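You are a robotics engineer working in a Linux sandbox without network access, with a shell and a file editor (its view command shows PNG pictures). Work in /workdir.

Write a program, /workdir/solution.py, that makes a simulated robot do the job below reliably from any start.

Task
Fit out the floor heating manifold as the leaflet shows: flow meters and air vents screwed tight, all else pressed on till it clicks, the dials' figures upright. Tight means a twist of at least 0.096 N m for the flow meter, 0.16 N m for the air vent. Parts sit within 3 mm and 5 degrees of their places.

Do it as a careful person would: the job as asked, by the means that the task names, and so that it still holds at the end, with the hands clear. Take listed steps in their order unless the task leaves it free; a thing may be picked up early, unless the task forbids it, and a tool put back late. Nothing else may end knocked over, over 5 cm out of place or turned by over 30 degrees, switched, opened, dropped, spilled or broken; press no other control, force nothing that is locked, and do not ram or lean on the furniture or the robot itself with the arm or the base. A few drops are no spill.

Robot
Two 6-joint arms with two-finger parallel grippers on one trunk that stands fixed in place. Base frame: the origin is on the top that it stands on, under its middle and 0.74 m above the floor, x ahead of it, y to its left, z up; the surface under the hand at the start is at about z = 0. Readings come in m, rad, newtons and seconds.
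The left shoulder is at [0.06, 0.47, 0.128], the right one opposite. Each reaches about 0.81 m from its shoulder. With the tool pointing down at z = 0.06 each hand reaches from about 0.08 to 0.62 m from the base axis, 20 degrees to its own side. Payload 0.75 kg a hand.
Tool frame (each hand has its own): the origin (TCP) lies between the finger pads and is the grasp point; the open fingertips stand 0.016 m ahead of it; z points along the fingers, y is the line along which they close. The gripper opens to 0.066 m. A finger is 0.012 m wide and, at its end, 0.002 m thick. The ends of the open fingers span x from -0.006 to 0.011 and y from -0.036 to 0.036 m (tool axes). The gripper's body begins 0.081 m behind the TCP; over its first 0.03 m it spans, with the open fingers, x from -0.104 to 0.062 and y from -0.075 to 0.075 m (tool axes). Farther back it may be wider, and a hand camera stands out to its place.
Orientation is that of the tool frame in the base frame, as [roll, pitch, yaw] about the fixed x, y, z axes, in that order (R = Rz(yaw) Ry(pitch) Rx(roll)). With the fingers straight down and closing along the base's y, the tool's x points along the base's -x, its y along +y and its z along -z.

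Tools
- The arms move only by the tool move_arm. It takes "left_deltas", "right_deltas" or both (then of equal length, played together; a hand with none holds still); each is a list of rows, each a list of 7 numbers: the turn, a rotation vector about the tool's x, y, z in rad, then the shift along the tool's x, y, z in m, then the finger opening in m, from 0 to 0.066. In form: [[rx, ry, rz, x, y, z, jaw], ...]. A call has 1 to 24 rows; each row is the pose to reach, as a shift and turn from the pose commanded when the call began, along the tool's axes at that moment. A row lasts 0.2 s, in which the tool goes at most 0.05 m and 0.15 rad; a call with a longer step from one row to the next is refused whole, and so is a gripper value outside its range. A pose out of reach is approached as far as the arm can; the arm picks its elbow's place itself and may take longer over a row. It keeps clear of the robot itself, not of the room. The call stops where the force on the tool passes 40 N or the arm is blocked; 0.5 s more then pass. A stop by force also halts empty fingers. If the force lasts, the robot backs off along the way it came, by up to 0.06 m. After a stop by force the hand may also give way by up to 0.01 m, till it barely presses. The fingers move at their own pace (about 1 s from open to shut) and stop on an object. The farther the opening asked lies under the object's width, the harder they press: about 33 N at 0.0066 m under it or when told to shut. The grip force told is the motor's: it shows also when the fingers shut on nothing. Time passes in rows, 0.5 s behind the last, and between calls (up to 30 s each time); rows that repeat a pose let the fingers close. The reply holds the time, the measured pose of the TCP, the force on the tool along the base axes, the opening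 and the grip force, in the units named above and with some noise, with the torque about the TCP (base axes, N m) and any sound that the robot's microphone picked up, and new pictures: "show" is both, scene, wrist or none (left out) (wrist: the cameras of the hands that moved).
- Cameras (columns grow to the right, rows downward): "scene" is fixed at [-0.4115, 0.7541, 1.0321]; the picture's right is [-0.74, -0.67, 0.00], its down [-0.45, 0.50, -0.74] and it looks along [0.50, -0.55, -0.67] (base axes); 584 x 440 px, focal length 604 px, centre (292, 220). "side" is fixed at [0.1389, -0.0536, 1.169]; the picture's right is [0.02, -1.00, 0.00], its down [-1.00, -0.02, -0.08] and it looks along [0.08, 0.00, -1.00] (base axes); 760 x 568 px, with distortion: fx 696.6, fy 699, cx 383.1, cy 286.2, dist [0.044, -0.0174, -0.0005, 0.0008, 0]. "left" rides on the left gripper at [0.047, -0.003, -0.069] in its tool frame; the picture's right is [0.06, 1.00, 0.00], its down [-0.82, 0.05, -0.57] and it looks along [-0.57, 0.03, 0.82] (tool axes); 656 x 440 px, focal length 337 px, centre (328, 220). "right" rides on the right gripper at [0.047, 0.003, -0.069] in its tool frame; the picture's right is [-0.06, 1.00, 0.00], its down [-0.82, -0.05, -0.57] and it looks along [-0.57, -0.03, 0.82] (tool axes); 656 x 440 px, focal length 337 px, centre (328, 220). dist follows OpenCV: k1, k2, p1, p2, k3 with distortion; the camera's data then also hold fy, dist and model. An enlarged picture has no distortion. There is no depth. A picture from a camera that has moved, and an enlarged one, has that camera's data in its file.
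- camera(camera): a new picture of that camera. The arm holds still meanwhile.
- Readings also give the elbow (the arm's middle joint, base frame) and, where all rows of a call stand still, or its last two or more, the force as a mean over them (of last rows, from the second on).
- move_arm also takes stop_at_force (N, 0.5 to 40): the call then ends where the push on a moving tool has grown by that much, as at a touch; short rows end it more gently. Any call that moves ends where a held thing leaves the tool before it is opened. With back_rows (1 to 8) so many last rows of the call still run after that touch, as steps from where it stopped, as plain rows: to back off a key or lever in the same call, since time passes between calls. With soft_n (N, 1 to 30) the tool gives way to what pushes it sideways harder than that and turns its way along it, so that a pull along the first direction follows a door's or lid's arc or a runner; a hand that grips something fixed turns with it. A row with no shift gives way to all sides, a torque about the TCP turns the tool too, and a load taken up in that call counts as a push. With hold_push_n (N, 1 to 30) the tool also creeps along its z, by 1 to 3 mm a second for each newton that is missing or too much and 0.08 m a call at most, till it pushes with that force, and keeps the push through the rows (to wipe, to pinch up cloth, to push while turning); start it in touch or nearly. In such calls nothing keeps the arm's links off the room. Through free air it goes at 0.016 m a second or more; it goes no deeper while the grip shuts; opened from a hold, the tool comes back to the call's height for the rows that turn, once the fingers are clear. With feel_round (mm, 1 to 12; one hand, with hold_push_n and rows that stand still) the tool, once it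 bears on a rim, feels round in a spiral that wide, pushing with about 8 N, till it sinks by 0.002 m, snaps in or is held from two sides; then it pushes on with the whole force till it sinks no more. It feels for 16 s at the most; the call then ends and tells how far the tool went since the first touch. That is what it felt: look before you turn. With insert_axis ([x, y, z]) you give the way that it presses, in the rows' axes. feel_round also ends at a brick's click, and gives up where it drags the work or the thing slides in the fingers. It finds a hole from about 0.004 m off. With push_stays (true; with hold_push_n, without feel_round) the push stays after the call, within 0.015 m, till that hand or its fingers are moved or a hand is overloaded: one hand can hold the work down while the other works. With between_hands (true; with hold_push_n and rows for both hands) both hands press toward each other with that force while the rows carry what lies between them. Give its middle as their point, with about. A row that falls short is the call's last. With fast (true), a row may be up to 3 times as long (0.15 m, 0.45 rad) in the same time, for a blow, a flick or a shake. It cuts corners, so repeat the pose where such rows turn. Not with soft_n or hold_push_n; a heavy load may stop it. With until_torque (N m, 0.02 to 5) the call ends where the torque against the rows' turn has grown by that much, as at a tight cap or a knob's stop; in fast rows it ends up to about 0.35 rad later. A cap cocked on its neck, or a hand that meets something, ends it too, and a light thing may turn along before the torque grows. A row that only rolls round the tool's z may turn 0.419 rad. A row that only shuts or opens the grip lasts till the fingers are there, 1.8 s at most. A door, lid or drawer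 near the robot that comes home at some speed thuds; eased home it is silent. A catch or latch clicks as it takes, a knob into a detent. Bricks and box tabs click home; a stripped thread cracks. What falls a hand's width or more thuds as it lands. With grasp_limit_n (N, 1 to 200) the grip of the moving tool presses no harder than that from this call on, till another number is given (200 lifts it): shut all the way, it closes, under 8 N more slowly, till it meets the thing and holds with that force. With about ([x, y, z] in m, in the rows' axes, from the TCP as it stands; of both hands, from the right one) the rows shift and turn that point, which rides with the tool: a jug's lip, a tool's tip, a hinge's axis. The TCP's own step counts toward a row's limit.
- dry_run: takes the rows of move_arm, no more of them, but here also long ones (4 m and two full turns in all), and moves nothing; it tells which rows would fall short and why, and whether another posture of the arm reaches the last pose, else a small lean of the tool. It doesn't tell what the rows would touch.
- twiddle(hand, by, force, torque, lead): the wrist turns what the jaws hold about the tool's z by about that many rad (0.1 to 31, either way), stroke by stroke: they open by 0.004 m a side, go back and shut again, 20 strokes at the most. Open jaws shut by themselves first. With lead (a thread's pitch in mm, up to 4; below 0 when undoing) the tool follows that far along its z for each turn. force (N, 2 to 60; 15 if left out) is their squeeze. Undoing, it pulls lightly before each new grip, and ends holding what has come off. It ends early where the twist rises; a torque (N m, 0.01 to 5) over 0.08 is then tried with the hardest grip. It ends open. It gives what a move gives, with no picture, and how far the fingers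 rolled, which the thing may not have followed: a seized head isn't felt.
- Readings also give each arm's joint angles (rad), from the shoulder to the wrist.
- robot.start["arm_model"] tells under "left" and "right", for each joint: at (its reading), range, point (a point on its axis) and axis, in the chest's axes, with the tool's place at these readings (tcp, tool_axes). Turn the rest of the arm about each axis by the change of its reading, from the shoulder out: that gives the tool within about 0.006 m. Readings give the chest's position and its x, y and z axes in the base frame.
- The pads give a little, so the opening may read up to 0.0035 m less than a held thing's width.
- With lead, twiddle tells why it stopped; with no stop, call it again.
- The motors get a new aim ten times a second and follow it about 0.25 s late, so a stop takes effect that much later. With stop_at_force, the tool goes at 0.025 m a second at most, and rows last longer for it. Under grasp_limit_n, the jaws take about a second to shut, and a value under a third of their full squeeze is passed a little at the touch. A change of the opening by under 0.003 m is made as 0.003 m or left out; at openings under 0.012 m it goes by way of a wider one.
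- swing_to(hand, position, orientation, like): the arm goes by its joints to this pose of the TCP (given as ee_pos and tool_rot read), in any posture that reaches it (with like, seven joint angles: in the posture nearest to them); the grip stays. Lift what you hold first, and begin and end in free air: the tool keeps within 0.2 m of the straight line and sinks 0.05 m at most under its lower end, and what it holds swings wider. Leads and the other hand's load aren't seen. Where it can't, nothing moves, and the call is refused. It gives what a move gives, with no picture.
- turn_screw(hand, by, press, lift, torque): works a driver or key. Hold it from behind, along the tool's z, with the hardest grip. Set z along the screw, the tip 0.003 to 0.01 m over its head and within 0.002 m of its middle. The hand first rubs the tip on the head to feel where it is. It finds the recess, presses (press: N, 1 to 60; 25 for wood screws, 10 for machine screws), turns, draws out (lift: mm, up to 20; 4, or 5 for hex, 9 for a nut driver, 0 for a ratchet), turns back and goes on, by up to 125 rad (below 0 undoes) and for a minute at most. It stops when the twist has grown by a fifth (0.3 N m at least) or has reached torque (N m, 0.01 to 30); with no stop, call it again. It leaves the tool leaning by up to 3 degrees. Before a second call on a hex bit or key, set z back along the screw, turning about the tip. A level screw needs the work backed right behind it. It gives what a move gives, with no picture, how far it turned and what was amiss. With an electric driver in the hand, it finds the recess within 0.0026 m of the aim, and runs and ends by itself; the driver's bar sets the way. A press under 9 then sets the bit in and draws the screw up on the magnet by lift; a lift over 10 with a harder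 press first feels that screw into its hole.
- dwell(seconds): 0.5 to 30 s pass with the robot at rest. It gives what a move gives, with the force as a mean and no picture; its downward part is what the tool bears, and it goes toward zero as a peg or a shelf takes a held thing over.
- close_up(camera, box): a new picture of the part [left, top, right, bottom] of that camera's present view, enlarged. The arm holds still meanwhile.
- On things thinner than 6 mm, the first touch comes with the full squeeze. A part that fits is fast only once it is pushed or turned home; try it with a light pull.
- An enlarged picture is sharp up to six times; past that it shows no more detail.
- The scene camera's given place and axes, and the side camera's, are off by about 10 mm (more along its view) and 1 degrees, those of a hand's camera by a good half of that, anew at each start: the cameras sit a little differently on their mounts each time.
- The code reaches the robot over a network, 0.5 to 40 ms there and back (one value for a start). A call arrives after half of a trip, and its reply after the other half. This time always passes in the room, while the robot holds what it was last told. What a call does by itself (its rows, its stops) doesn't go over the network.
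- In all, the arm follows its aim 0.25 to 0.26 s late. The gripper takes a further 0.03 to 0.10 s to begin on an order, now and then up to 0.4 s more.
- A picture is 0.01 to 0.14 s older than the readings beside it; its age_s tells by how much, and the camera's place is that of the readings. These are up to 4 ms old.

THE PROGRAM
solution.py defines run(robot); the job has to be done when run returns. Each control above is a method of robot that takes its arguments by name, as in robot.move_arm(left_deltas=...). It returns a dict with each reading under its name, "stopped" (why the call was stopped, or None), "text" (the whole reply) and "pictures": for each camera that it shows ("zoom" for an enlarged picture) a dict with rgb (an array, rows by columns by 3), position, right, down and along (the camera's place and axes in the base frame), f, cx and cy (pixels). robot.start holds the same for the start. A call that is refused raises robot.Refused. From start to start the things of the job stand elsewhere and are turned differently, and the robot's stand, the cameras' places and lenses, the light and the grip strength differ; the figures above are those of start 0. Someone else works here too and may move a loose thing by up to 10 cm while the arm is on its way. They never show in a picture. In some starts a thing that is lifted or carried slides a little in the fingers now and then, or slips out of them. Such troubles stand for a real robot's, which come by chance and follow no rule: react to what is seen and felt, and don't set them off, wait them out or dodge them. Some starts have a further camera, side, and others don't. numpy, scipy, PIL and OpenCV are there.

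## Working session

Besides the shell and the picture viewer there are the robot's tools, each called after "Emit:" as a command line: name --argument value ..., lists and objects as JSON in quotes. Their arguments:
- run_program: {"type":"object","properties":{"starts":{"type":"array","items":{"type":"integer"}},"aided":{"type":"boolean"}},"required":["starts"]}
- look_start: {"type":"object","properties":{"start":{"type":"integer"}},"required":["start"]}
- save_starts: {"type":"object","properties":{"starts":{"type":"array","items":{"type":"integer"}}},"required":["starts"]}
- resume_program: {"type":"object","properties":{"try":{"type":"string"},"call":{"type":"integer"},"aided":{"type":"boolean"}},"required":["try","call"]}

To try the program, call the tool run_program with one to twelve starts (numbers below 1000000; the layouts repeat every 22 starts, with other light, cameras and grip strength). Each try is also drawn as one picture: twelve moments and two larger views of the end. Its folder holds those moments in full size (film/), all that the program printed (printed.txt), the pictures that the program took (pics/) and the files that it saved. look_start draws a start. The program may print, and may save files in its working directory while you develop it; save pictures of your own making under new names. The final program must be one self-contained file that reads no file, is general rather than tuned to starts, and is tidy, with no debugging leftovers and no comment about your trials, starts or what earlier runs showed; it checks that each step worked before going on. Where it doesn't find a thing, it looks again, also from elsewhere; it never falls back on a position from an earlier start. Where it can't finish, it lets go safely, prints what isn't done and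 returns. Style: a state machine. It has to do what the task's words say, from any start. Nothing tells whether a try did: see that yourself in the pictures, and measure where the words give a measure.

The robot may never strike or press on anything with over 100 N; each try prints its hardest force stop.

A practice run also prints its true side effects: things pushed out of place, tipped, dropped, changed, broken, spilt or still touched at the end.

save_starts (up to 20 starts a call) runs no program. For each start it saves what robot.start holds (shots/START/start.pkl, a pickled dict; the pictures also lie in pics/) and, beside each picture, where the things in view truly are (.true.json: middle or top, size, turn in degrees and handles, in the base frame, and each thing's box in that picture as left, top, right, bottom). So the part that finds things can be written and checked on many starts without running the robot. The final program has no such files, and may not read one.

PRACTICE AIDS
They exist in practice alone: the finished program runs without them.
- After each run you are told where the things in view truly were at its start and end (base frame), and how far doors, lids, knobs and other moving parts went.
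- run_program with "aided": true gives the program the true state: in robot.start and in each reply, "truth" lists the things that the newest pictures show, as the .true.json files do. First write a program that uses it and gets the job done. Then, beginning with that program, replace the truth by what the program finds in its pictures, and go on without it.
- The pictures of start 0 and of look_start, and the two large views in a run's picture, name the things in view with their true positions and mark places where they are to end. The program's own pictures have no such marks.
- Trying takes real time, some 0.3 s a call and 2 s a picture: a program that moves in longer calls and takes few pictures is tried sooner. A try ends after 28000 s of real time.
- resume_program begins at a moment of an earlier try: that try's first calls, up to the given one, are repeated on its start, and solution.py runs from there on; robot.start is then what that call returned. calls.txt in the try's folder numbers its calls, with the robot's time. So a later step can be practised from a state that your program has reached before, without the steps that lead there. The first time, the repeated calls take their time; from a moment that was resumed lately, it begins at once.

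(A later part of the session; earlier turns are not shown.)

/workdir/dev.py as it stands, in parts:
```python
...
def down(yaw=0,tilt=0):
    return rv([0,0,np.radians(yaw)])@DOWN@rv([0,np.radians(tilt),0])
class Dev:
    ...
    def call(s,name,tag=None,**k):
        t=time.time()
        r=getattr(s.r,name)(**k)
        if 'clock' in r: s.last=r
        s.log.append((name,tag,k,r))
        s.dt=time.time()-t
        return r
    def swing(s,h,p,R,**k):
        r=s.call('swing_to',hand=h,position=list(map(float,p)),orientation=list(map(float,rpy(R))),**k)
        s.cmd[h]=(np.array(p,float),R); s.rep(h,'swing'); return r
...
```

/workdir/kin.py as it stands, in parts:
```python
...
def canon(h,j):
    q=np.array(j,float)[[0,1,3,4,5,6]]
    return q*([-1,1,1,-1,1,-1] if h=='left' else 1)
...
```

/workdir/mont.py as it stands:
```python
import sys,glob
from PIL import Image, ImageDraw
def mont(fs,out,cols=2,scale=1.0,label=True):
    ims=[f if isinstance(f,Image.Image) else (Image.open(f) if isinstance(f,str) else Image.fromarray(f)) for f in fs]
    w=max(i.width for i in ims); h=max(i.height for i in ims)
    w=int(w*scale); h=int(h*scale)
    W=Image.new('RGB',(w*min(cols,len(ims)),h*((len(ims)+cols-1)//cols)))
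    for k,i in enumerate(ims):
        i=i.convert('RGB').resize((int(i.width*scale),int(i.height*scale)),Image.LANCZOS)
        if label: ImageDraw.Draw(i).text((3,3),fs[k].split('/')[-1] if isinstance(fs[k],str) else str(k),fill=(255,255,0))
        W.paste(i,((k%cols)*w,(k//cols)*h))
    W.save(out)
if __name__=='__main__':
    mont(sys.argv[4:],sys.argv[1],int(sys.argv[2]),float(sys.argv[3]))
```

```bash
cd /workdir && cat src/c_bench.py src/d_view.py
```

```text
# ---------------------------------------------------------------- the manifold and its block
# In mm from the middle of the manifold's board at table height, x ahead and y to the left.

BOARD_TOP, BOARD_HALF = 15, (95, 195)
BLOCK_TOP, BLOCK_X, BLOCK_Y = 20, (-105, 155), (237.6, 354)
BLOCK_HOLES = [(-80 + 70 * i, y, radius) for y, radii in ((260, (8.5,) * 4), (332, (7.5, 7.5, 4.5, 4.5)))
               for i, radius in enumerate(radii)]
CIRCUITS_Y, POCKET_Y, VENT_Y = (75, 25, -25, -75), 138, -135
FLOW_X, RETURN_X = 50, -50
BARS = ((FLOW_X, 83, "red"), (RETURN_X, 68, "blue"))  # x, height of the middle, colour
PORT_TOP, VALVE_SHOULDER, VALVE_TOP = 110, 95.6, 106
POCKET_RISE, VENT_RISE = 35.8, 27  # over the middle of their bar


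def socket(radius, bottom, top, bore, footed=False):
    foot = [(radius + 1, bottom, None)] * footed
    return Lathe(*foot, (radius, bottom, "brass"), (radius, top - 1, "brass"), (radius - 1, top, "brass"),
                 (bore + 1, top, "brass", "bright"), (bore, top - 1, "dark", "bright"), (bore, top - 9, None),
                 step=2.5 * MM)


def bench_shapes():
    port = socket(17, 99.2, PORT_TOP, 8.3, footed=True)
    valve = Lathe((20, 83.7, None), (18.7, 83.7, "brass"), (18.7, VALVE_SHOULDER, "brass"),
                  (14.8, VALVE_SHOULDER, "brass"), (14.8, VALVE_TOP - 1.2, "brass"), (13.6, VALVE_TOP, "brass"),
                  (0, VALVE_TOP, None), step=2.5 * MM)
    shapes = [(shape, Pose([x * MM, y * MM, 0]))
              for y in CIRCUITS_Y for shape, x in ((port, FLOW_X), (valve, RETURN_X))]
    for x, level, colour in BARS:
        cap = Lathe((15.2, 171, colour), (15.2, 181.3, colour), (0, 181.3, None), step=2.5 * MM)
        shapes += [(socket(8.6, level + 18, level + POCKET_RISE, 4.4), Pose([x * MM, POCKET_Y * MM, 0])),
                   (socket(13.2, level + 17, level + VENT_RISE, 7.3), Pose([x * MM, VENT_Y * MM, 0])),
                   (cap, Pose([x * MM, 0, level * MM], turn(-X * np.pi / 2)))]
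    for x, y, radius in BLOCK_HOLES:
        hole = Lathe((radius + 1, BLOCK_TOP, "wood"), (radius, BLOCK_TOP, "dark", "bright"),
                     (radius, BLOCK_TOP - 5, None), step=2.5 * MM)
        shapes.append((hole, Pose([x * MM, y * MM, 0])))
    return shapes


def bench_solids():
    boxes = [(-BOARD_HALF[0], BOARD_HALF[0], -BOARD_HALF[1], BOARD_HALF[1], -20, BOARD_TOP),
             (*BLOCK_X, *BLOCK_Y, -20, BLOCK_TOP)]
    posts = [post for y in CIRCUITS_Y for post in ((FLOW_X, y, 17, 99, PORT_TOP - 1),
                                                   (RETURN_X, y, 18.7, 84, VALVE_SHOULDER),
                                                   (RETURN_X, y, 14.8, VALVE_SHOULDER, VALVE_TOP - 1))]
    for x, level, _ in BARS:
        boxes += [(x - 15.5, x + 15.5, -112, 112, level - 16, level + 15.5),
                  (x - 17, x + 17, 112, 169, level - 18, level + 17),
                  (x - 12, x + 12, 169, 180.5, level - 12, level + 12),
                  (x - 16, x + 16, -161, -112, level - 17, level + 16),
                  (x - 11, x + 11, -86, 86, level - 40, level - 16)]
        boxes += [(x - 12, x + 12, y - 8, y + 8, 0, level - 16) for y in (-100, 100)]
        posts += [(x, POCKET_Y, 8.6, level, level + POCKET_RISE - 1), (x, VENT_Y, 13.2, level, level + VENT_RISE - 1)]
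    return Solids(np.array(boxes) * MM, np.array(posts) * MM)


BENCH_SHAPES, BENCH_SOLIDS = bench_shapes(), bench_solids()


def bench_edges(pose, eye):
    """The edges of manifold, board and block that an eye sees."""
    eye = pose.inv(eye)
    pieces = [shape.edges(place, eye) for shape, place in BENCH_SHAPES]
    pieces.append(rectangle_edges(BOARD_TOP * MM * Z, BOARD_HALF[0] * MM * X, BOARD_HALF[1] * MM * Y, "bright", 8 * MM))
    block = rectangle_edges(np.array([np.mean(BLOCK_X), np.mean(BLOCK_Y), BLOCK_TOP]) * MM,
                            np.ptp(BLOCK_X) / 2 * MM * X, np.ptp(BLOCK_Y) / 2 * MM * Y, "wood", 8 * MM)
    pieces.append(block[((eye - block.point) * block.out).sum(1) < 0])
    for x, level, colour in BARS:
        if eye[0] < (x - 36) * MM:
            label = np.array([x - 16.3, 0, level]) * MM
            pieces.append(rectangle_edges(label, 25 * MM * Y, 6.2 * MM * Z, colour, 3 * MM))
    edges = Edges.join(pieces)
    return edges[~BENCH_SOLIDS.covers(edges.point, eye)].placed(pose)


# ---------------------------------------------------------------- pictures

@dataclass
class Fit:
    pose: Pose
    information: np.ndarray  # on a twist about the pivot, from the picture alone
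    share: float             # of the edge points in view that were found
    count: int               # of the edge points in view


class View:
    """A picture, the pose of its camera (right, down, along) and the pixels that the hand hides."""

    def __init__(self, picture, camera):
        self.rgb = picture["rgb"]
        self.f, self.centre = picture["f"], np.array([picture["cx"], picture["cy"]]) - 0.5
        self.camera = camera
        self.hidden = np.zeros(self.rgb.shape[:2], np.uint8)
        self.size = np.array(self.rgb.shape[1::-1])
        level = max(float(np.median(self.rgb[::8, ::8].max(2))), 60.0)
        self.smooth = cv2.GaussianBlur(self.rgb.astype(np.float32) / level, (0, 0), 0.7)

    def project(self, points):
        local = self.camera.inv(points)
        return local[..., :2] / np.maximum(local[..., 2:], 1e-3) * self.f + self.centre

    def rays(self, pixels):
        flat = (np.asarray(pixels, float) - self.centre) / self.f
        return np.concatenate([flat, np.ones_like(flat[..., :1])], -1) @ self.camera.R.T

    def on_level(self, pixels, height):
        rays = self.rays(pixels)
        return self.camera.p + rays * (height - self.camera.p[2]) / np.minimum(rays[..., 2:], -1e-3)

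    def hide(self, points, margin=3):
        """Marks the hull of these points as hidden."""
        pixels = np.clip(self.project(points), -3000, 3000).round().astype(np.int32)
        hull = cv2.convexHull(pixels)
        cv2.fillConvexPoly(self.hidden, hull, 1)
        cv2.polylines(self.hidden, [hull], True, 1, 2 * margin)

    def shows(self, pixels, border=2):
        inside = ((pixels >= border) & (pixels <= self.size - 1 - border)).all(-1)
        return inside & (self.at(self.hidden, pixels) == 0)

    def at(self, image, pixels):
        index = np.clip(np.rint(pixels), 0, self.size - 1).astype(int)
        return image[index[..., 1], index[..., 0]]

    def trace(self, edges):
        """The edge points in view, their pixels and their outward normals in the picture."""
        pixels = self.project(edges.point)
        keep = self.shows(pixels)
        edges, pixels = edges[keep], pixels[keep]
        along = unit(self.project(edges.point + 1e-4 * edges.along) - pixels)
        normals = np.c_[along[:, 1], -along[:, 0]]
        outward = ((self.project(edges.point + 1e-4 * edges.out) - pixels) * normals).sum(1)
        return edges, pixels, normals * np.where(outward < 0, -1, 1)[:, None]

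    def crossings(self, pixels, normals, material, reach):
        """Offsets along each normal at which the material seems to end, and their strengths."""
        offsets = np.arange(-reach - 2, reach + 3)
        sideways = np.c_[normals[:, 1], -normals[:, 0]]
        line = pixels[:, None] + offsets[None, :, None] * normals[:, None]
        values = 0
        for side in (-1.2, 0, 1.2):
            where = (line + side * sideways[:, None]).astype(np.float32)
            values = values + cv2.remap(self.smooth, where, None, cv2.INTER_LINEAR, borderMode=cv2.BORDER_REPLICATE)
        values = np.einsum("ijk,ik->ij", values, MIX[material]) / 3
        slope = (values[:, 2:] - values[:, :-2]) / 2
        left, middle, right = slope[:, :-2], slope[:, 1:-1], slope[:, 2:]
        peak = (middle > left) & (middle >= right) & (middle > 0.008) & self.shows(line[:, 2:-2], 1)
        fine = 0.5 * (left - right) / np.minimum(left - 2 * middle + right, -1e-9)
        strength = np.where(peak, middle ** 2 / (middle ** 2 + 0.03 ** 2), 0)
        best = np.argsort(-strength, 1)[:, :4]
        return np.take_along_axis(offsets[2:-2] + np.clip(fine, -1, 1), best, 1), np.take_along_axis(strength, best, 1)

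    def fit(self, edges_at, pose, pivot, spread, reaches=(8, 3)):
        """Moves a model onto its edges in the picture.

        edges_at(pose) gives the model's edges. The columns of spread are the twists
        about the pivot by which the pose may be off, one standard deviation each.
        """
        start, state = pose, np.zeros(spread.shape[1])
        for reach in reaches:
            edges, pixels, normals = self.trace(edges_at(pose))
            if len(edges) < 12:
                return Fit(pose, np.zeros((6, 6)), 0.0, len(edges))
            offsets, strengths = self.crossings(pixels, normals, edges.material, reach)
            local = self.camera.inv(edges.point)
            pull = np.c_[normals, -(normals * local[:, :2]).sum(1) / local[:, 2]] * (self.f / local[:, 2:])
            pull = pull @ self.camera.R.T
            slopes = np.c_[np.cross(edges.point - pivot - (spread @ state)[3:], pull), pull]
            rows, base = slopes @ spread, state
            for width in np.geomspace(reach * 0.6, max(0.8, reach * 0.15), 8):
                miss = offsets - (rows @ (state - base))[:, None]
                odds = strengths * np.exp(-0.5 * (miss / width) ** 2)
                odds = odds / (odds.sum(1, keepdims=True) + 0.15)
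                weight, trust = odds.sum(1), 0.25 / width ** 2
                normal = trust * (rows.T * weight) @ rows + np.eye(len(state))
                state = state + np.linalg.solve(normal, trust * rows.T @ (odds * miss).sum(1) - state)
            pose = start.twisted(spread @ state, pivot)
        found = (np.minimum(2 * strengths, 1) * (np.abs(miss) < 1.3)).max(1)
        return Fit(pose, trust * (slopes.T * weight) @ slopes, float(found.mean()), len(edges))

    def search(self, edges, reach, turns=(0,), scales=(1,), shrink=2, keep=3):
        """The best slides of a model across the picture, as (pixels before, pixels after) of its edge points."""
        edges, pixels, normals = self.trace(edges)
        if len(edges) < 12:
            return []
        pick = np.linspace(0, len(edges) - 1, min(len(edges), 250)).astype(int)
        edges, pixels, normals = edges[pick], pixels[pick], normals[pick]
        small = cv2.resize(self.smooth, None, fx=1 / shrink, fy=1 / shrink, interpolation=cv2.INTER_AREA)
        free = cv2.resize(self.hidden, small.shape[1::-1], interpolation=cv2.INTER_NEAREST) == 0
        span = int(np.ceil(reach / shrink))
        sectors = np.rint(np.arctan2(normals[:, 1], normals[:, 0]) / (np.pi / 6)).astype(int) % 12
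        maps = {}
        for material in set(edges.material):
            mixed = small @ MIX[material]
            du, dv = (cv2.Sobel(mixed, cv2.CV_32F, *order, scale=1 / 8) for order in ((1, 0), (0, 1)))
            for sector in set(sectors[edges.material == material]):
                c, s, _ = heading(sector * np.pi / 6)
                slope = np.maximum(c * du + s * dv - np.abs(c * dv - s * du), 0)
                value = np.where(free, slope / (slope + 0.03), 0.15).astype(np.float32)
                maps[material, sector] = np.pad(cv2.GaussianBlur(value, (0, 0), 1.0), span, constant_values=0.15)
        middle, results = pixels.mean(0), []
        for angle in turns:
            for scale in scales:
                moved = middle + scale * (pixels - middle) @ turn(angle * Z)[:2, :2].T
                cells = np.clip((moved + 0.5) // shrink, 0, np.array(small.shape[1::-1]) - 1).astype(int)
                total = sum(maps[m, s][v:v + 2 * span + 1, u:u + 2 * span + 1]
                            for m, s, (u, v) in zip(edges.material, sectors, cells))
                peaks = np.argwhere(total == cv2.dilate(total, np.ones((7, 7))))
                results += [(total[v, u], moved + (np.array([u, v]) - span) * shrink) for v, u in peaks]
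        results.sort(key=lambda result: -result[0])
        chosen = []
        for _, after in results[:60]:
            if len(chosen) < keep and all(norm(after - other).mean() > 2.5 * shrink for other in chosen):
                chosen.append(after)
        return [(edges.point, after) for after in chosen]

    def locate(self, edges_at, pose, pivot, spread, reach, **options):
        """Like fit, for a model that may be up to reach pixels off."""
        best = Fit(pose, np.zeros((6, 6)), 0.0, 0)
        for points, pixels in self.search(edges_at(pose), reach, **options):
            state = np.zeros(spread.shape[1])
            for _ in range(3):
                images = [self.project(Pose().twisted(spread @ (state + nudge), pivot)(points)).ravel()
                          for nudge in np.r_[[0 * state], 0.01 * np.eye(len(state))]]
                rows = (np.array(images[1:]) - images[0]).T / 0.01
                trust = 2.0 / len(points)
                state = state + np.linalg.solve(trust * rows.T @ rows + np.eye(len(state)),
                                                trust * rows.T @ (pixels.ravel() - images[0]) - state)
            shift = spread @ state
            result = self.fit(edges_at, pose.twisted(shift, pivot), pivot + shift[3:], spread, (10, 5, 3))
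            if result.share * result.count ** 0.5 > best.share * best.count ** 0.5:
                best = result
        return best
```

```bash
cd /workdir && cat lib.py dev.py kin.py solution.py t9.py
```

```text
import glob as _g, os as _o, pickle, time, json, sys
exec(compile(''.join(open(f).read() for f in sorted(_g.glob('/workdir/src/*.py'))),'all_src','exec'))
from mont import mont
np.set_printoptions(precision=4,suppress=True,linewidth=200)
def campose(p): return Pose(p['position'],Rotation.from_matrix(np.array([p['right'],p['down'],p['along']]).T).as_matrix())
COL={'dark':(255,0,255),'red':(0,255,0),'blue':(255,255,0),'brass':(0,255,255),'white':(255,0,0),'wood':(0,0,255),'bright':(255,0,0)}
def draw(v,E,s=1,im=None):
    if im is None: im=cv2.resize(v.rgb,None,fx=s,fy=s,interpolation=cv2.INTER_CUBIC)
    E,px,n=v.trace(E)
    for p,m in zip(px,E.material): cv2.circle(im,tuple(((p+.5)*s*16-8).round().astype(int).tolist()),14,COL.get(MATERIALS[m],(255,128,0)),-1,cv2.LINE_AA,4)
    return im
def darkmask(v):
    m=(cv2.GaussianBlur(v.rgb.max(2),(0,0),2)<62).astype(np.uint8)
    m=cv2.morphologyEx(m,cv2.MORPH_OPEN,np.ones((9,9)))
    n,lab,st,_=cv2.connectedComponentsWithStats(m)
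    v.hidden=cv2.dilate(np.isin(lab,[i for i in range(1,n) if st[i,4]>4000]).astype(np.uint8),np.ones((7,7)))
import numpy as np, pickle, time
from scipy.spatial.transform import Rotation as Rot
np.set_printoptions(precision=4,suppress=True,linewidth=200)
def rpy(R): return Rot.from_matrix(R).as_euler('xyz')
def mat(e): return Rot.from_euler('xyz',e).as_matrix()
def rv(v): return Rot.from_rotvec(v).as_matrix()
DOWN=np.diag([-1.,1,-1])
def down(yaw=0,tilt=0):
    return rv([0,0,np.radians(yaw)])@DOWN@rv([0,np.radians(tilt),0])
class Dev:
    def __init__(s,robot):
        s.r=robot; s.last=robot.start; s.log=[]
        s.cmd={h:s.pose(h) for h in('left','right')}
        s.jaw={h:0.066 for h in s.cmd}
    def pose(s,h): return np.array(s.last[h+'_ee_pos']),mat(s.last[h+'_tool_rot'])
    def call(s,name,tag=None,**k):
        t=time.time()
        r=getattr(s.r,name)(**k)
        if 'clock' in r: s.last=r
        s.log.append((name,tag,k,r))
        s.dt=time.time()-t
        return r
    def swing(s,h,p,R,**k):
        r=s.call('swing_to',hand=h,position=list(map(float,p)),orientation=list(map(float,rpy(R))),**k)
        s.cmd[h]=(np.array(p,float),R); s.rep(h,'swing'); return r
    def rep(s,h,w):
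        p,R=s.pose(h); pc,Rc=s.cmd[h]
        L=s.last
        s.say(w,h,'t',L['clock'],'real %.1f'%s.dt,'p',p,'err mm',np.round((p-pc)*1e3,1),'deg',np.round(np.degrees(Rot.from_matrix(R@Rc.T).as_rotvec()),1),'F',L[h+'_ft_force'],'T',L[h+'_ft_torque'],'jaw',L[h+'_opening'],L[h+'_gripper_force'],L.get('stopped'))
    def go(s,h,p=None,R=None,jaw=None,step=0.03,hold=0,**k):
        p0,R0=s.cmd[h]
        p=p0 if p is None else np.array(p,float); R=R0 if R is None else R
        if jaw is not None: s.jaw[h]=jaw
        d=R0.T@(p-p0); w=Rot.from_matrix(R0.T@R).as_rotvec()
        n=int(max(1,np.ceil(np.linalg.norm(d)/step),np.ceil(np.linalg.norm(w)/0.14)))
        assert n+hold<=24
        rows=[list(w*min(i,n)/n)+list(d*min(i,n)/n)+[s.jaw[h]] for i in range(1,n+1+hold)]
        r=s.call('move_arm',**{h+'_deltas':rows},**k)
        s.cmd[h]=(p,R); s.rep(h,'go'); return r
    def pic(s,c,tag=None): return s.call('camera',tag,camera=c)['pictures'][c]
    def zoom(s,c,box,tag=None): return s.call('close_up',tag,camera=c,box=[float(b) for b in box])['pictures']['zoom']
    def save(s,n='log.pkl'): pickle.dump((s.r.start,s.log),open(n,'wb'))
    def say(s,*a):
        print(*a,file=open('dev.txt','a'))
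import numpy as np
from scipy.spatial.transform import Rotation as Rot
def rx(a): c,s=np.cos(a),np.sin(a); return np.array([[1,0,0],[0,c,-s],[0,s,c]])
def ry(a): c,s=np.cos(a),np.sin(a); return np.array([[c,0,s],[0,1,0],[-s,0,c]])
def rz(a): c,s=np.cos(a),np.sin(a); return np.array([[c,-s,0],[s,c,0],[0,0,1]])
SH={'left':np.array([0.06,0.47,0.128]),'right':np.array([0.06,-0.47,0.128])}
UP=np.array([0.05955,0,0.3]); FORE=0.3; HAND=0.1998
LIM=np.array([[-3.054,3.054],[-1.815,1.2217],[0.035,3.106],[-3.054,3.054],[-1.8326,2.199],[-3.054,3.054]])
def canon(h,j):
    q=np.array(j,float)[[0,1,3,4,5,6]]
    return q*([-1,1,1,-1,1,-1] if h=='left' else 1)
def uncanon(h,q):
    q=np.array(q)*([-1,1,1,-1,1,-1] if h=='left' else 1)
    return [q[0],q[1],0.0,q[2],q[3],q[4],q[5]]
def chain(h,q):
    R0=rz(q[0]); R1=R0@ry(q[1]); e=SH[h]+R1@UP; R2=R1@ry(q[2]); w=e+R2[:,2]*FORE
    R3=R2@rz(q[3]); R4=R3@ry(q[4]); R5=R4@rz(q[5])
    return [SH[h],SH[h],e,w,w,w],[np.array([0,0,1.]),R0[:,1],R0[:,1],R2[:,2],R3[:,1],R4[:,2]],w+R5[:,2]*HAND,R5
def fk(h,q):
    _,_,p,R=chain(h,q); return p,R
def ik(h,p,R):
    w=p-R[:,2]*HAND-SH[h]
    q0=np.arctan2(w[1],w[0]); r=np.hypot(w[0],w[1]); L=np.linalg.norm(w); U=np.linalg.norm(UP); off=np.arctan2(UP[0],UP[2])
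    c=(L*L-U*U-FORE**2)/(2*U*FORE)
    if abs(c)>1: return None
    b=np.arccos(c); q2=b+off
    q1=np.arctan2(r,w[2])-np.arctan2(FORE*np.sin(b),U+FORE*np.cos(b))-off
    M=(rz(q0)@ry(q1+q2)).T@R
    q4=np.arccos(np.clip(M[2,2],-1,1)); q3=np.arctan2(M[1,2],M[0,2]); q5=np.arctan2(M[2,1],-M[2,0])
    return np.array([q0,q1,q2,q3,q4,q5])
import os,sys,time
def run(robot):
    sys.path.insert(0,'/workdir')
    from dev import Dev,down,np,rv
    import kin
    from cam import project
    d=Dev(robot)
    def shot(h,P,half,pic):
        u,v=project(pic,np.array(P))[0]; H,W=pic['rgb'].shape[:2]
        s=half/np.linalg.norm(P-pic['position'])*pic['f']
        u=np.clip(u,s,W-s); v=np.clip(v,s*H/W,H-s*H/W)
        return d.zoom(h,[u-s,v-s*H/W,u+s,v+s*H/W])
    def view(h,P,yaw,tilt,dist,half,ang=25):
        R=down(yaw,tilt); a=R@[-np.sin(np.radians(ang)),0,np.cos(np.radians(ang))]
        p=np.array(P)-a*dist-R@[.047,0,-.069]
        try: d.swing(h,p,R)
        except robot.Refused as e: d.say(P,e); return
        d.go(h,d.cmd[h][0]*2-d.pose(h)[0])
        pic=d.pic(h); shot(h,np.array(P),half,pic)
    d.swing('right',[0.30,-0.55,0.3],down(0))
    view('left',[0.413,0.006,0.10],-50,-25,0.14,0.05)
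    view('left',[0.313,0.006,0.10],-50,-35,0.14,0.05)
    view('left',[0.313,0.068,0.10],-50,-35,0.14,0.05)
    view('left',[0.297,0.315,0.01],-60,0,0.15,0.06)
    view('left',[0.365,0.345,0.015],-60,0,0.15,0.06)
    view('left',[0.46,0.29,0.025],-20,20,0.16,0.05)
    view('left',[0.313,-0.204,0.095],-70,-40,0.17,0.05)
    d.swing('left',[0.30,0.45,0.3],down(0))
    view('right',[0.313,-0.204,0.095],50,-25,0.15,0.06)
    view('right',[0.28,-0.385,0.01],0,-15,0.16,0.08)
    view('right',[0.504,-0.352,0.03],0,-30,0.17,0.07)
    d.save()
# finger geometry: joint fit of finger lines and per-arm camera mounts
from lib import *
import kin,t7
from scipy.optimize import least_squares
recs=pickle.load(open('cal.pkl','rb'))
mounts={}
txt='''1 l 0 -0.3 0 -1 -1.1 -4.2;1 r -0.6 0.1 0.1 1.8 1.8 3.8;2 l -0.1 -0.3 0 0.9 3.8 -3.5;2 r 0.3 -0.4 0 -2.3 2.3 -8.4;3 l 0.2 0.1 -0.1 1.5 -3.3 -0.6;3 r -0.4 -0.2 0 0.6 -3.6 -2.3;4 l 0 0.2 0 8.8 0.8 -8.8;4 r 0.2 0.4 0.1 4 4 1.4;5 l 0.6 -0.1 0 2 0.3 -2.6;5 r 0.1 -0.1 -0.1 2.1 -3.6 4.6;6 l 0 0.5 0.1 8.3 -0.1 -2.1;6 r -0.4 0.2 0 4 2 1.8'''
for l in txt.split(';'):
    a=l.split(); h={'l':'left','r':'right'}[a[1]]; x=np.array(a[2:],float)
    mounts[int(a[0]),h]=Pose(x[3:]*MM,turn(x[:3]*DEG))@getattr(t7,'M'+h)
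g0=np.array([-3,8,0,2, -15,20,4,19.])
def fingers(g,w):
    x0,x1,a,b,x2,x3,c,d=g; P=[]
    for s in(-1,1):
        V=lambda x,y,z: np.array([x,s*(y+w*500),z])*MM
        for p,q,out,n in((V(x1,b,16),V(x3,d,-30),s*Y+X,24),(V(x0,a,16),V(x1,a,16),Z-s*Y,8),(V(x0,a,16),V(x2,c,-30),-s*Y-X,24)):
            P.append(Edges.of(p+(np.arange(n)[:,None]+.7)/(n+.4)*(q-p),unit(q-p),out,'bright'))
    E=Edges.join(P); E.out=-E.out; return E
keys=list(mounts); g=g0.copy(); cam=dict(mounts); V=[]
for q in recs[::2]:
    V.append((View(q['p'],None),(q['s'],q['h']),q['L'][q['h']+'_opening']))
del recs
for reach in (25,15,8,4,3,3):
    n=8+6*12; H=np.zeros((n,n)); b=np.zeros(n); rs=[]
    for v,k,w in V:
        v.camera=cam[k]; E=fingers(g,w); ok=v.shows(v.project(E.point)); e,px,nr=v.trace(E); off,s=v.crossings(px,nr,e.material,reach)
        wt=s**4*np.exp(-.5*(off/(reach*.5))**2); wt/=wt.sum(1,keepdims=True)+.1; W=wt.sum(1); r=(wt*off).sum(1)/np.maximum(W,1e-9)
        J=np.zeros((len(e),n))
        for j in range(8): J[:,j]=((v.project(fingers(g+.01*np.eye(8)[j],w).point[ok])-px)*nr).sum(1)/.01
        i=8+6*keys.index(k)
        for j in range(6):
            v.camera=cam[k].twisted(np.eye(6)[j]*1e-5,cam[k].p); J[:,i+j]=((v.project(e.point)-px)*nr).sum(1)/1e-5
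        H+=(J.T*W)@J*.2; b+=(J.T*W)@r*.2; rs+=list(r[W>.5])
    for i,k in enumerate(keys):
        pr=1/np.r_[[.15*DEG]*3,[1*MM]*3]**2; sl=slice(8+6*i,14+6*i); H[sl,sl]+=np.diag(pr); b[sl]+=pr*cam[k].twist_to(mounts[k])
    H[:8,:8]+=np.eye(8)*.1
    d=np.linalg.solve(H,b); g+=d[:8]
    for i,k in enumerate(keys): cam[k]=cam[k].twisted(d[8+6*i:14+6*i],cam[k].p)
    print(reach,g,np.std(rs),len(rs))
for k in keys: t=mounts[k].twist_to(cam[k]); print(k,(t[:3]/DEG).round(2),(t[3:]/MM).round(1))
ims=[]
for v,k,w in V[1::13][:6]:
    v.camera=cam[k]; ims.append(draw(v,fingers(g,w)))
mont(ims,'v/a.png',3)
pickle.dump({k:(c.p,c.R) for k,c in cam.items()},open('mounts.pkl','wb'))
```

```bash
cd /workdir && ls runs/008_start1 runs/008_start1/pics && python3 mont.py v/a.png 3 0.8 runs/008_start1/pics/018*.png runs/008_start1/pics/023*.png runs/008_start1/pics/027*.png runs/008_start1/pics/042*.png runs/008_start1/pics/046*.png runs/008_start1/pics/005*.png; cat mont.py; cat t7.py; ls start0 start0/pics
```

```text
runs/008_start1:
calls.txt
dev.txt
film
film.png
log.pkl
pics
printed.txt
solution.py

runs/008_start1/pics:
000_left.json
000_left.png
000_right.json
000_right.png
000_scene.json
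000_scene.png
000_side.json
000_side.png
004_left.json
004_left.png
005_zoom.json
005_zoom.png
009_left.json
009_left.png
010_zoom.json
010_zoom.png
013_left.json
013_left.png
014_zoom.json
014_zoom.png
017_left.json
017_left.png
018_zoom.json
018_zoom.png
022_left.json
022_left.png
023_zoom.json
023_zoom.png
026_left.json
026_left.png
027_zoom.json
027_zoom.png
031_left.json
031_left.png
032_zoom.json
032_zoom.png
036_right.json
036_right.png
037_zoom.json
037_zoom.png
041_right.json
041_right.png
042_zoom.json
042_zoom.png
045_right.json
045_right.png
046_zoom.json
046_zoom.png
import sys,glob
from PIL import Image, ImageDraw
def mont(fs,out,cols=2,scale=1.0,label=True):
    ims=[f if isinstance(f,Image.Image) else (Image.open(f) if isinstance(f,str) else Image.fromarray(f)) for f in fs]
    w=max(i.width for i in ims); h=max(i.height for i in ims)
    w=int(w*scale); h=int(h*scale)
    W=Image.new('RGB',(w*min(cols,len(ims)),h*((len(ims)+cols-1)//cols)))
    for k,i in enumerate(ims):
        i=i.convert('RGB').resize((int(i.width*scale),int(i.height*scale)),Image.LANCZOS)
        if label: ImageDraw.Draw(i).text((3,3),fs[k].split('/')[-1] if isinstance(fs[k],str) else str(k),fill=(255,255,0))
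        W.paste(i,((k%cols)*w,(k//cols)*h))
    W.save(out)
if __name__=='__main__':
    mont(sys.argv[4:],sys.argv[1],int(sys.argv[2]),float(sys.argv[3]))
from lib import *
import kin
from scipy.optimize import least_squares
recs=[q for q in pickle.load(open('cal2.pkl','rb')) if q['share']>.65 and q['count']>200]
# nominal mount
for h in('left','right'):
    A=[];E=[]
    for q in recs:
        if q['h']!=h: continue
        T=Pose(q['L'][h+'_ee_pos'],Rotation.from_euler('xyz',q['L'][h+'_tool_rot']).as_matrix())
        m=T.inv@Pose(*q['given']); A.append(np.r_[m.p,turn_vector(m.R)])
        F=Pose(*kin.fk(h,kin.canon(h,q['L'][h+'_joint angles']))); e=F.inv@T; E.append(np.r_[e.p*1e3,turn_vector(e.R)/DEG])
    print(h,np.mean(A,0),np.std(A,0),'\n fk err',np.mean(E,0),np.std(E,0))
    globals()['M'+h]=Pose(np.mean(A,0)[:3],turn(np.mean(A,0)[3:]))
# per picture: joint-space error, given bench and mount
def gravity(h,q,m=(0.8,0.7,1.0)):
    P,A,p,R=kin.chain(h,q)
    cs=[(P[1]+P[2])/2,(P[2]+P[3])/2,P[3]+R@[-.01,0,.07]]; t=np.zeros(6)
    for j in range(6):
        for k,c in enumerate(cs):
            if k>=(0 if j<2 else 1 if j<3 else 2): t[j]+=A[j]@np.cross(c-P[j],[0,0,-9.8*m[k]])
    return t
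def model(h,q,x):
    dq=x[:6]+x[12:18]*gravity(h,q)
    T=Pose(*kin.fk(h,q+dq)); return T@Pose(x[9:12],turn(x[6:9]))@globals()['M'+h]
if __name__=='__main__':
  for s in range(1,7):
    R=[q for q in recs if q['s']==s]
    def res(x,full=False):
        B=Pose([x[0],x[1],x[3]],turn(Z*x[2])); r=[]; raw=[]
        for q in R:
            h=q['h']; xx=x[4:22] if h=='left' else x[22:40]
            c=B.inv@model(h,kin.canon(h,q['L'][h+'_joint angles']),xx); t=c.twist_to(Pose(*q['cam']))
            raw.append(t); r+=list(t/np.r_[[.005]*3,[.001]*3])
        if full: return np.array(raw)
        pr=np.r_[[.05]*6,[.01]*3,[.005]*3,1e-6,.01,.01,.03,.03,.03]
        return np.r_[r,x[4:22]/pr,x[22:40]/pr,x[3]/.001]
    o=least_squares(res,np.r_[.35,0,np.zeros(38)],loss='soft_l1',x_scale=.01); x=o.x; raw=res(x,True)
    print(s,'bench',x[:4])
    for h,xx in(('left',x[4:22]),('right',x[22:40])):
        m=np.array([q['h']==h for q in R])
        print(' ',h[0],'off',(xx[:6]/DEG).round(1),'mount',(xx[6:9]/DEG).round(1),(xx[9:12]*1e3).round(1),'flex',(xx[13:]/DEG).round(2),'res',(raw[m].std(0)*np.r_[[1/DEG]*3,[1e3]*3]).round(2))
start0:
pics

start0/pics:
000_left.json
000_left.png
000_right.json
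000_right.png
000_scene.json
000_scene.png
000_side.json
000_side.png
```

View /workdir/start0/pics/000_scene.png

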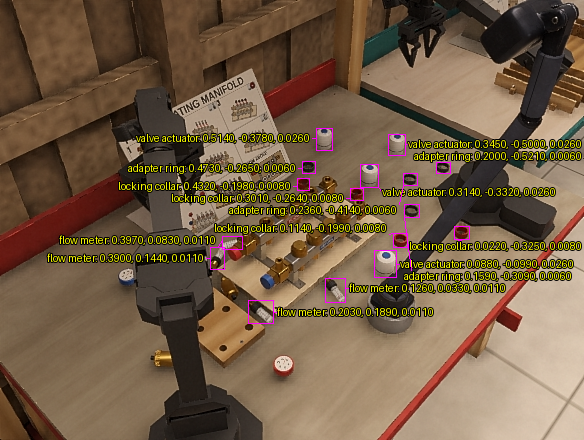

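View /workdir/v/a.png

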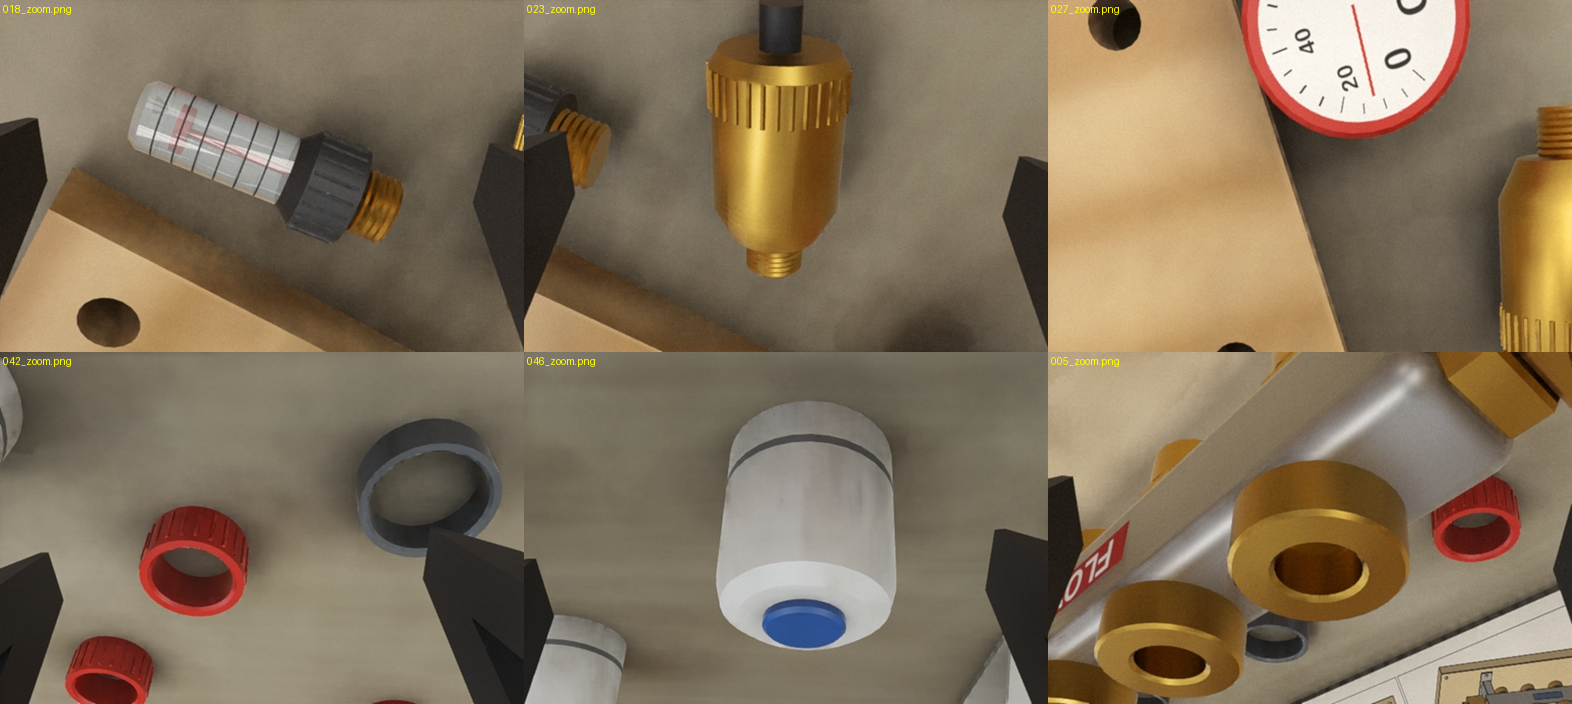

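```bash
cd /workdir && cat > solution.py <<'EOF'
import os,sys,time
def run(robot):
    sys.path.insert(0,'/workdir')
    from dev import Dev,down,np,rv,Rot,pickle
    import kin
    d=Dev(robot); out=[]
    h='right'
    def q(): return kin.canon(h,d.last[h+'_joint angles'])
    qc=None
    def rows(qs,tag,**k):
        nonlocal qc
        p0,R0=kin.fk(h,qc); L=[]
        for a in qs:
            p,R=kin.fk(h,a); L.append(list(Rot.from_matrix(R0.T@R).as_rotvec())+list(R0.T@(p-p0))+[0.066])
        r=d.call('move_arm',**{h+'_deltas':L},**k); qc=qs[-1].copy()
        out.append((tag,qc,q(),r['clock'],r[h+'_ft_force'],r[h+'_ft_torque'])); return r
    P=np.array([0.33,-0.1,0.22]); R=down(50,-10)
    d.swing(h,P,R); q0=kin.ik(h,P,R); qc=q0.copy()
    r=rows([q0],'hold'); print(r['text'])
    for s in [1,2,3,4,5,6,7,8,9,10,9,8,7,6,5,4,3,2,1,0,-1,-2,-3,-4,-5,-6,-7,-8,-9,-10,-9,-8,-7,-6,-5,-4,-3,-2,-1,0]:
        rows([q0+0.004*s],'tri')
    for k in range(3): rows([q0],'hold')
    rng=np.random.default_rng(0)
    for k in range(10):
        a=q0+rng.normal(0,0.03,6); rows([(qc+a)/2,a],'jump')
    for k in range(5):
        a=q0+rng.normal(0,0.03,6); amp=np.array([.012,.03,.03,.02,.02,.02])
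        rows([(qc+a)/2,a+amp,a+amp,a-.75*amp,a-.75*amp,a+.5*amp,a+.5*amp,a-.3*amp,a-.3*amp,a+.15*amp,a],'dither')
    pickle.dump((q0,out),open('out.pkl','wb'))
EOF
```

```text
(no output)
```

Emit:
run_program --starts '[1,2,3]' --aided true

```text
start 1: the program ran to its end; ended at 58 s after 60 calls; force stops 0; side effects: none; picture: runs/009_start1/film.png
truly, at the start (base frame, m): flow meter middle [0.208, 0.054, 0.011], turned 27.0 degrees; locking collar middle [0.294, -0.419, 0.008], turned -175.0 degrees; adapter ring middle [0.183, -0.308, 0.006], turned -134.0 degrees; valve actuator middle [0.242, -0.482, 0.026], turned 159.0 degrees; flow meter middle [0.268, 0.148, 0.011], turned 107.0 degrees; locking collar middle [0.395, -0.342, 0.008], turned 36.0 degrees; adapter ring middle [0.269, -0.353, 0.006], turned -12.0 degrees; valve actuator middle [0.616, -0.455, 0.026], turned -79.0 degrees; flow meter middle [0.189, 0.303, 0.011], turned 53.0 degrees; locking collar middle [0.529, -0.031, 0.008], turned 175.0 degrees; adapter ring middle [0.518, -0.259, 0.006], turned -95.0 degrees; valve actuator middle [0.504, -0.352, 0.026], turned 89.0 degrees; flow meter middle [0.297, 0.315, 0.011], turned 122.0 degrees; locking collar middle [0.357, -0.461, 0.008], turned -79.0 degrees; adapter ring middle [0.53, -0.153, 0.006], turned 29.0 degrees; valve actuator middle [0.501, -0.471, 0.026], turned 105.0 degrees
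truly, at the end (base frame, m): flow meter middle [0.208, 0.054, 0.011], turned 27.0 degrees; locking collar middle [0.294, -0.419, 0.008], turned -175.0 degrees; adapter ring middle [0.183, -0.308, 0.006], turned -134.0 degrees; valve actuator middle [0.242, -0.482, 0.026], turned 159.0 degrees; flow meter middle [0.268, 0.148, 0.011], turned 107.0 degrees; locking collar middle [0.395, -0.342, 0.008], turned 36.0 degrees; adapter ring middle [0.269, -0.353, 0.006], turned -12.0 degrees; valve actuator middle [0.616, -0.455, 0.026], turned -79.0 degrees; flow meter middle [0.189, 0.303, 0.011], turned 53.0 degrees; locking collar middle [0.529, -0.031, 0.008], turned 175.0 degrees; adapter ring middle [0.518, -0.259, 0.006], turned -95.0 degrees; valve actuator middle [0.504, -0.352, 0.026], turned 89.0 degrees; flow meter middle [0.297, 0.315, 0.011], turned 122.0 degrees; locking collar middle [0.357, -0.461, 0.008], turned -79.0 degrees; adapter ring middle [0.53, -0.153, 0.006], turned 29.0 degrees; valve actuator middle [0.501, -0.471, 0.026], turned 105.0 degrees
clock: 2.7
left_ee_pos: [0.3306, 0.3554, 0.3316]
left_tool_rot: [3.138, -0.012, 3.141]
left_ft_force: [1.4, -0.9, 1.3]
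left_mean force: [1.29, -0.68, 1.34]
left_ft_torque: [0.09, 0.09, 0.01]
left_opening: 0.066
left_gripper_force: 0.1
left_joint angles: [0.4, -0.155, 0.0, 1.393, 0.002, 1.916, 0.4]
left_elbow: [0.072, 0.4648, 0.434]
right_ee_pos: [0.3274, -0.1024, 0.2121]
right_tool_rot: [-3.141, 0.148, -2.266]
right_ft_force: [-1.8, -3.9, -2.3]
right_mean force: [-2.81, -3.62, -1.86]
right_ft_torque: [-0.11, 0.07, 0.02]
right_opening: 0.066
right_gripper_force: 0.0
right_joint angles: [0.946, 0.227, 0.0, 1.335, -0.01, 1.433, 0.07]
right_elbow: [0.133, -0.368, 0.4069]
right joints allow a turn about the tool's z of: [2.967, -3.142]
chest position: [-0.0001, -0.0002, 0.1282]
chest axes: [[1.0, 0.0, 0.0], [0.0, 1.0, 0.0], [0.0, 0.0, 1.0]]

start 2: the program ran to its end; ended at 56 s after 60 calls; force stops 0; side effects: none; picture: runs/009_start2/film.png
truly, at the start (base frame, m): flow meter middle [0.232, -0.095, 0.011], turned -168.0 degrees; locking collar middle [0.661, -0.338, 0.008], turned -58.0 degrees; adapter ring middle [0.433, -0.395, 0.006], turned -165.0 degrees; valve actuator middle [0.342, -0.375, 0.026], turned -8.0 degrees; flow meter middle [0.315, 0.272, 0.011], turned 7.0 degrees; locking collar middle [0.492, -0.35, 0.008], turned 171.0 degrees; adapter ring middle [0.257, -0.539, 0.006], turned 29.0 degrees; valve actuator middle [0.177, -0.195, 0.026], turned -150.0 degrees; flow meter middle [0.539, 0.158, 0.011], turned 64.0 degrees; locking collar middle [0.414, -0.468, 0.008], turned 91.0 degrees; adapter ring middle [0.194, -0.337, 0.006], turned -41.0 degrees; valve actuator middle [0.638, -0.409, 0.026], turned 178.0 degrees; flow meter middle [0.51, -0.134, 0.011], turned 76.0 degrees; locking collar middle [0.434, -0.582, 0.008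], turned 14.0 degrees; adapter ring middle [0.514, -0.242, 0.006], turned 161.0 degrees; valve actuator middle [0.56, -0.466, 0.026], turned 53.0 degrees
truly, at the end (base frame, m): flow meter middle [0.232, -0.095, 0.011], turned -168.0 degrees; locking collar middle [0.661, -0.338, 0.008], turned -58.0 degrees; adapter ring middle [0.433, -0.395, 0.006], turned -165.0 degrees; valve actuator middle [0.342, -0.375, 0.026], turned -8.0 degrees; flow meter middle [0.315, 0.272, 0.011], turned 7.0 degrees; locking collar middle [0.492, -0.35, 0.008], turned 171.0 degrees; adapter ring middle [0.257, -0.539, 0.006], turned 29.0 degrees; valve actuator middle [0.177, -0.195, 0.026], turned -150.0 degrees; flow meter middle [0.539, 0.158, 0.011], turned 64.0 degrees; locking collar middle [0.414, -0.468, 0.008], turned 91.0 degrees; adapter ring middle [0.194, -0.337, 0.006], turned -41.0 degrees; valve actuator middle [0.638, -0.409, 0.026], turned 178.0 degrees; flow meter middle [0.51, -0.134, 0.011], turned 76.0 degrees; locking collar middle [0.434, -0.582, 0.008], turned 14.0 degrees; adapter ring middle [0.514, -0.242, 0.006], turned 161.0 degrees; valve actuator middle [0.56, -0.466, 0.026], turned 53.0 degrees
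clock: 2.4
left_ee_pos: [0.3068, 0.175, 0.2938]
left_tool_rot: [3.131, -0.011, 3.138]
left_ft_force: [1.0, -1.4, 0.9]
left_mean force: [0.85, -1.68, 1.12]
left_ft_torque: [0.08, 0.05, 0.03]
left_opening: 0.066
left_gripper_force: 0.0
left_joint angles: [0.874, 0.127, 0.0, 1.187, 0.002, 1.841, 0.869]
left_elbow: [0.123, 0.3951, 0.4181]
right_ee_pos: [0.3305, -0.0978, 0.2061]
right_tool_rot: [-3.142, 0.138, -2.274]
right_ft_force: [3.7, 5.2, 2.2]
right_mean force: [3.87, 5.89, 1.78]
right_ft_torque: [-0.07, 0.07, -0.01]
right_opening: 0.066
right_gripper_force: 0.1
right_joint angles: [0.948, 0.253, 0.0, 1.318, -0.01, 1.435, 0.08]
right_elbow: [0.1368, -0.362, 0.4039]
right joints allow a turn about the tool's z of: [2.967, -3.142]
chest position: [-0.0001, -0.0, 0.1279]
chest axes: [[1.0, 0.0, 0.0], [0.0, 1.0, 0.0], [0.0, 0.0, 1.0]]

start 3: the program ran to its end; ended at 57 s after 60 calls; force stops 0; side effects: none; picture: runs/009_start3/film.png
truly, at the start (base frame, m): flow meter middle [0.44, 0.086, 0.011], turned -13.0 degrees; locking collar middle [0.302, -0.321, 0.008], turned -170.0 degrees; adapter ring middle [0.462, -0.11, 0.006], turned 163.0 degrees; valve actuator middle [0.117, -0.164, 0.026], turned -53.0 degrees; flow meter middle [0.53, 0.269, 0.011], turned -70.0 degrees; locking collar middle [0.259, -0.423, 0.008], turned -54.0 degrees; adapter ring middle [0.1, -0.285, 0.006], turned 122.0 degrees; valve actuator middle [0.321, -0.241, 0.026], turned -123.0 degrees; flow meter middle [0.183, 0.09, 0.011], turned 145.0 degrees; locking collar middle [0.393, -0.286, 0.008], turned 81.0 degrees; adapter ring middle [0.232, -0.255, 0.006], turned 175.0 degrees; valve actuator middle [0.472, -0.318, 0.026], turned -67.0 degrees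; flow meter middle [0.506, 0.155, 0.011], turned 97.0 degrees; locking collar middle [0.461, -0.178, 0.008], turned 91.0 degrees; adapter ring middle [0.521, -0.238, 0.006], turned -70.0 degrees; valve actuator middle [0.477, -0.455, 0.026], turned 76.0 degrees
truly, at the end (base frame, m): flow meter middle [0.44, 0.086, 0.011], turned -13.0 degrees; locking collar middle [0.302, -0.321, 0.008], turned -170.0 degrees; adapter ring middle [0.462, -0.11, 0.006], turned 163.0 degrees; valve actuator middle [0.117, -0.164, 0.026], turned -53.0 degrees; flow meter middle [0.53, 0.269, 0.011], turned -70.0 degrees; locking collar middle [0.259, -0.423, 0.008], turned -54.0 degrees; adapter ring middle [0.1, -0.285, 0.006], turned 122.0 degrees; valve actuator middle [0.321, -0.241, 0.026], turned -123.0 degrees; flow meter middle [0.183, 0.09, 0.011], turned 145.0 degrees; locking collar middle [0.393, -0.286, 0.008], turned 81.0 degrees; adapter ring middle [0.232, -0.255, 0.006], turned 175.0 degrees; valve actuator middle [0.472, -0.318, 0.026], turned -67.0 degrees; flow meter middle [0.506, 0.155, 0.011], turned 97.0 degrees; locking collar middle [0.461, -0.178, 0.008], turned 91.0 degrees; adapter ring middle [0.521, -0.238, 0.006], turned -70.0 degrees; valve actuator middle [0.477, -0.455, 0.026], turned 76.0 degrees
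clock: 2.6
left_ee_pos: [0.2706, 0.3526, 0.3202]
left_tool_rot: [3.131, -0.009, 3.142]
left_ft_force: [0.4, 0.0, 0.1]
left_mean force: [-0.1, -0.08, 0.16]
left_ft_torque: [-0.04, -0.01, -0.03]
left_opening: 0.066
left_gripper_force: 0.1
left_joint angles: [0.511, -0.337, 0.0, 1.606, -0.003, 1.887, 0.51]
left_elbow: [0.0229, 0.491, 0.4309]
right_ee_pos: [0.3275, -0.1023, 0.2128]
right_tool_rot: [3.141, 0.146, -2.265]
right_ft_force: [-3.2, -3.2, -1.5]
right_mean force: [-2.86, -3.78, -1.67]
right_ft_torque: [-0.09, 0.11, 0.02]
right_opening: 0.066
right_gripper_force: 0.0
right_joint angles: [0.946, 0.227, 0.0, 1.332, -0.009, 1.436, 0.07]
right_elbow: [0.134, -0.3681, 0.4069]
right joints allow a turn about the tool's z of: [2.967, -3.142]
chest position: [0.0, -0.0, 0.1283]
chest axes: [[1.0, 0.0, 0.0], [0.0, 1.0, 0.0], [0.0, 0.0, 1.0]]
```

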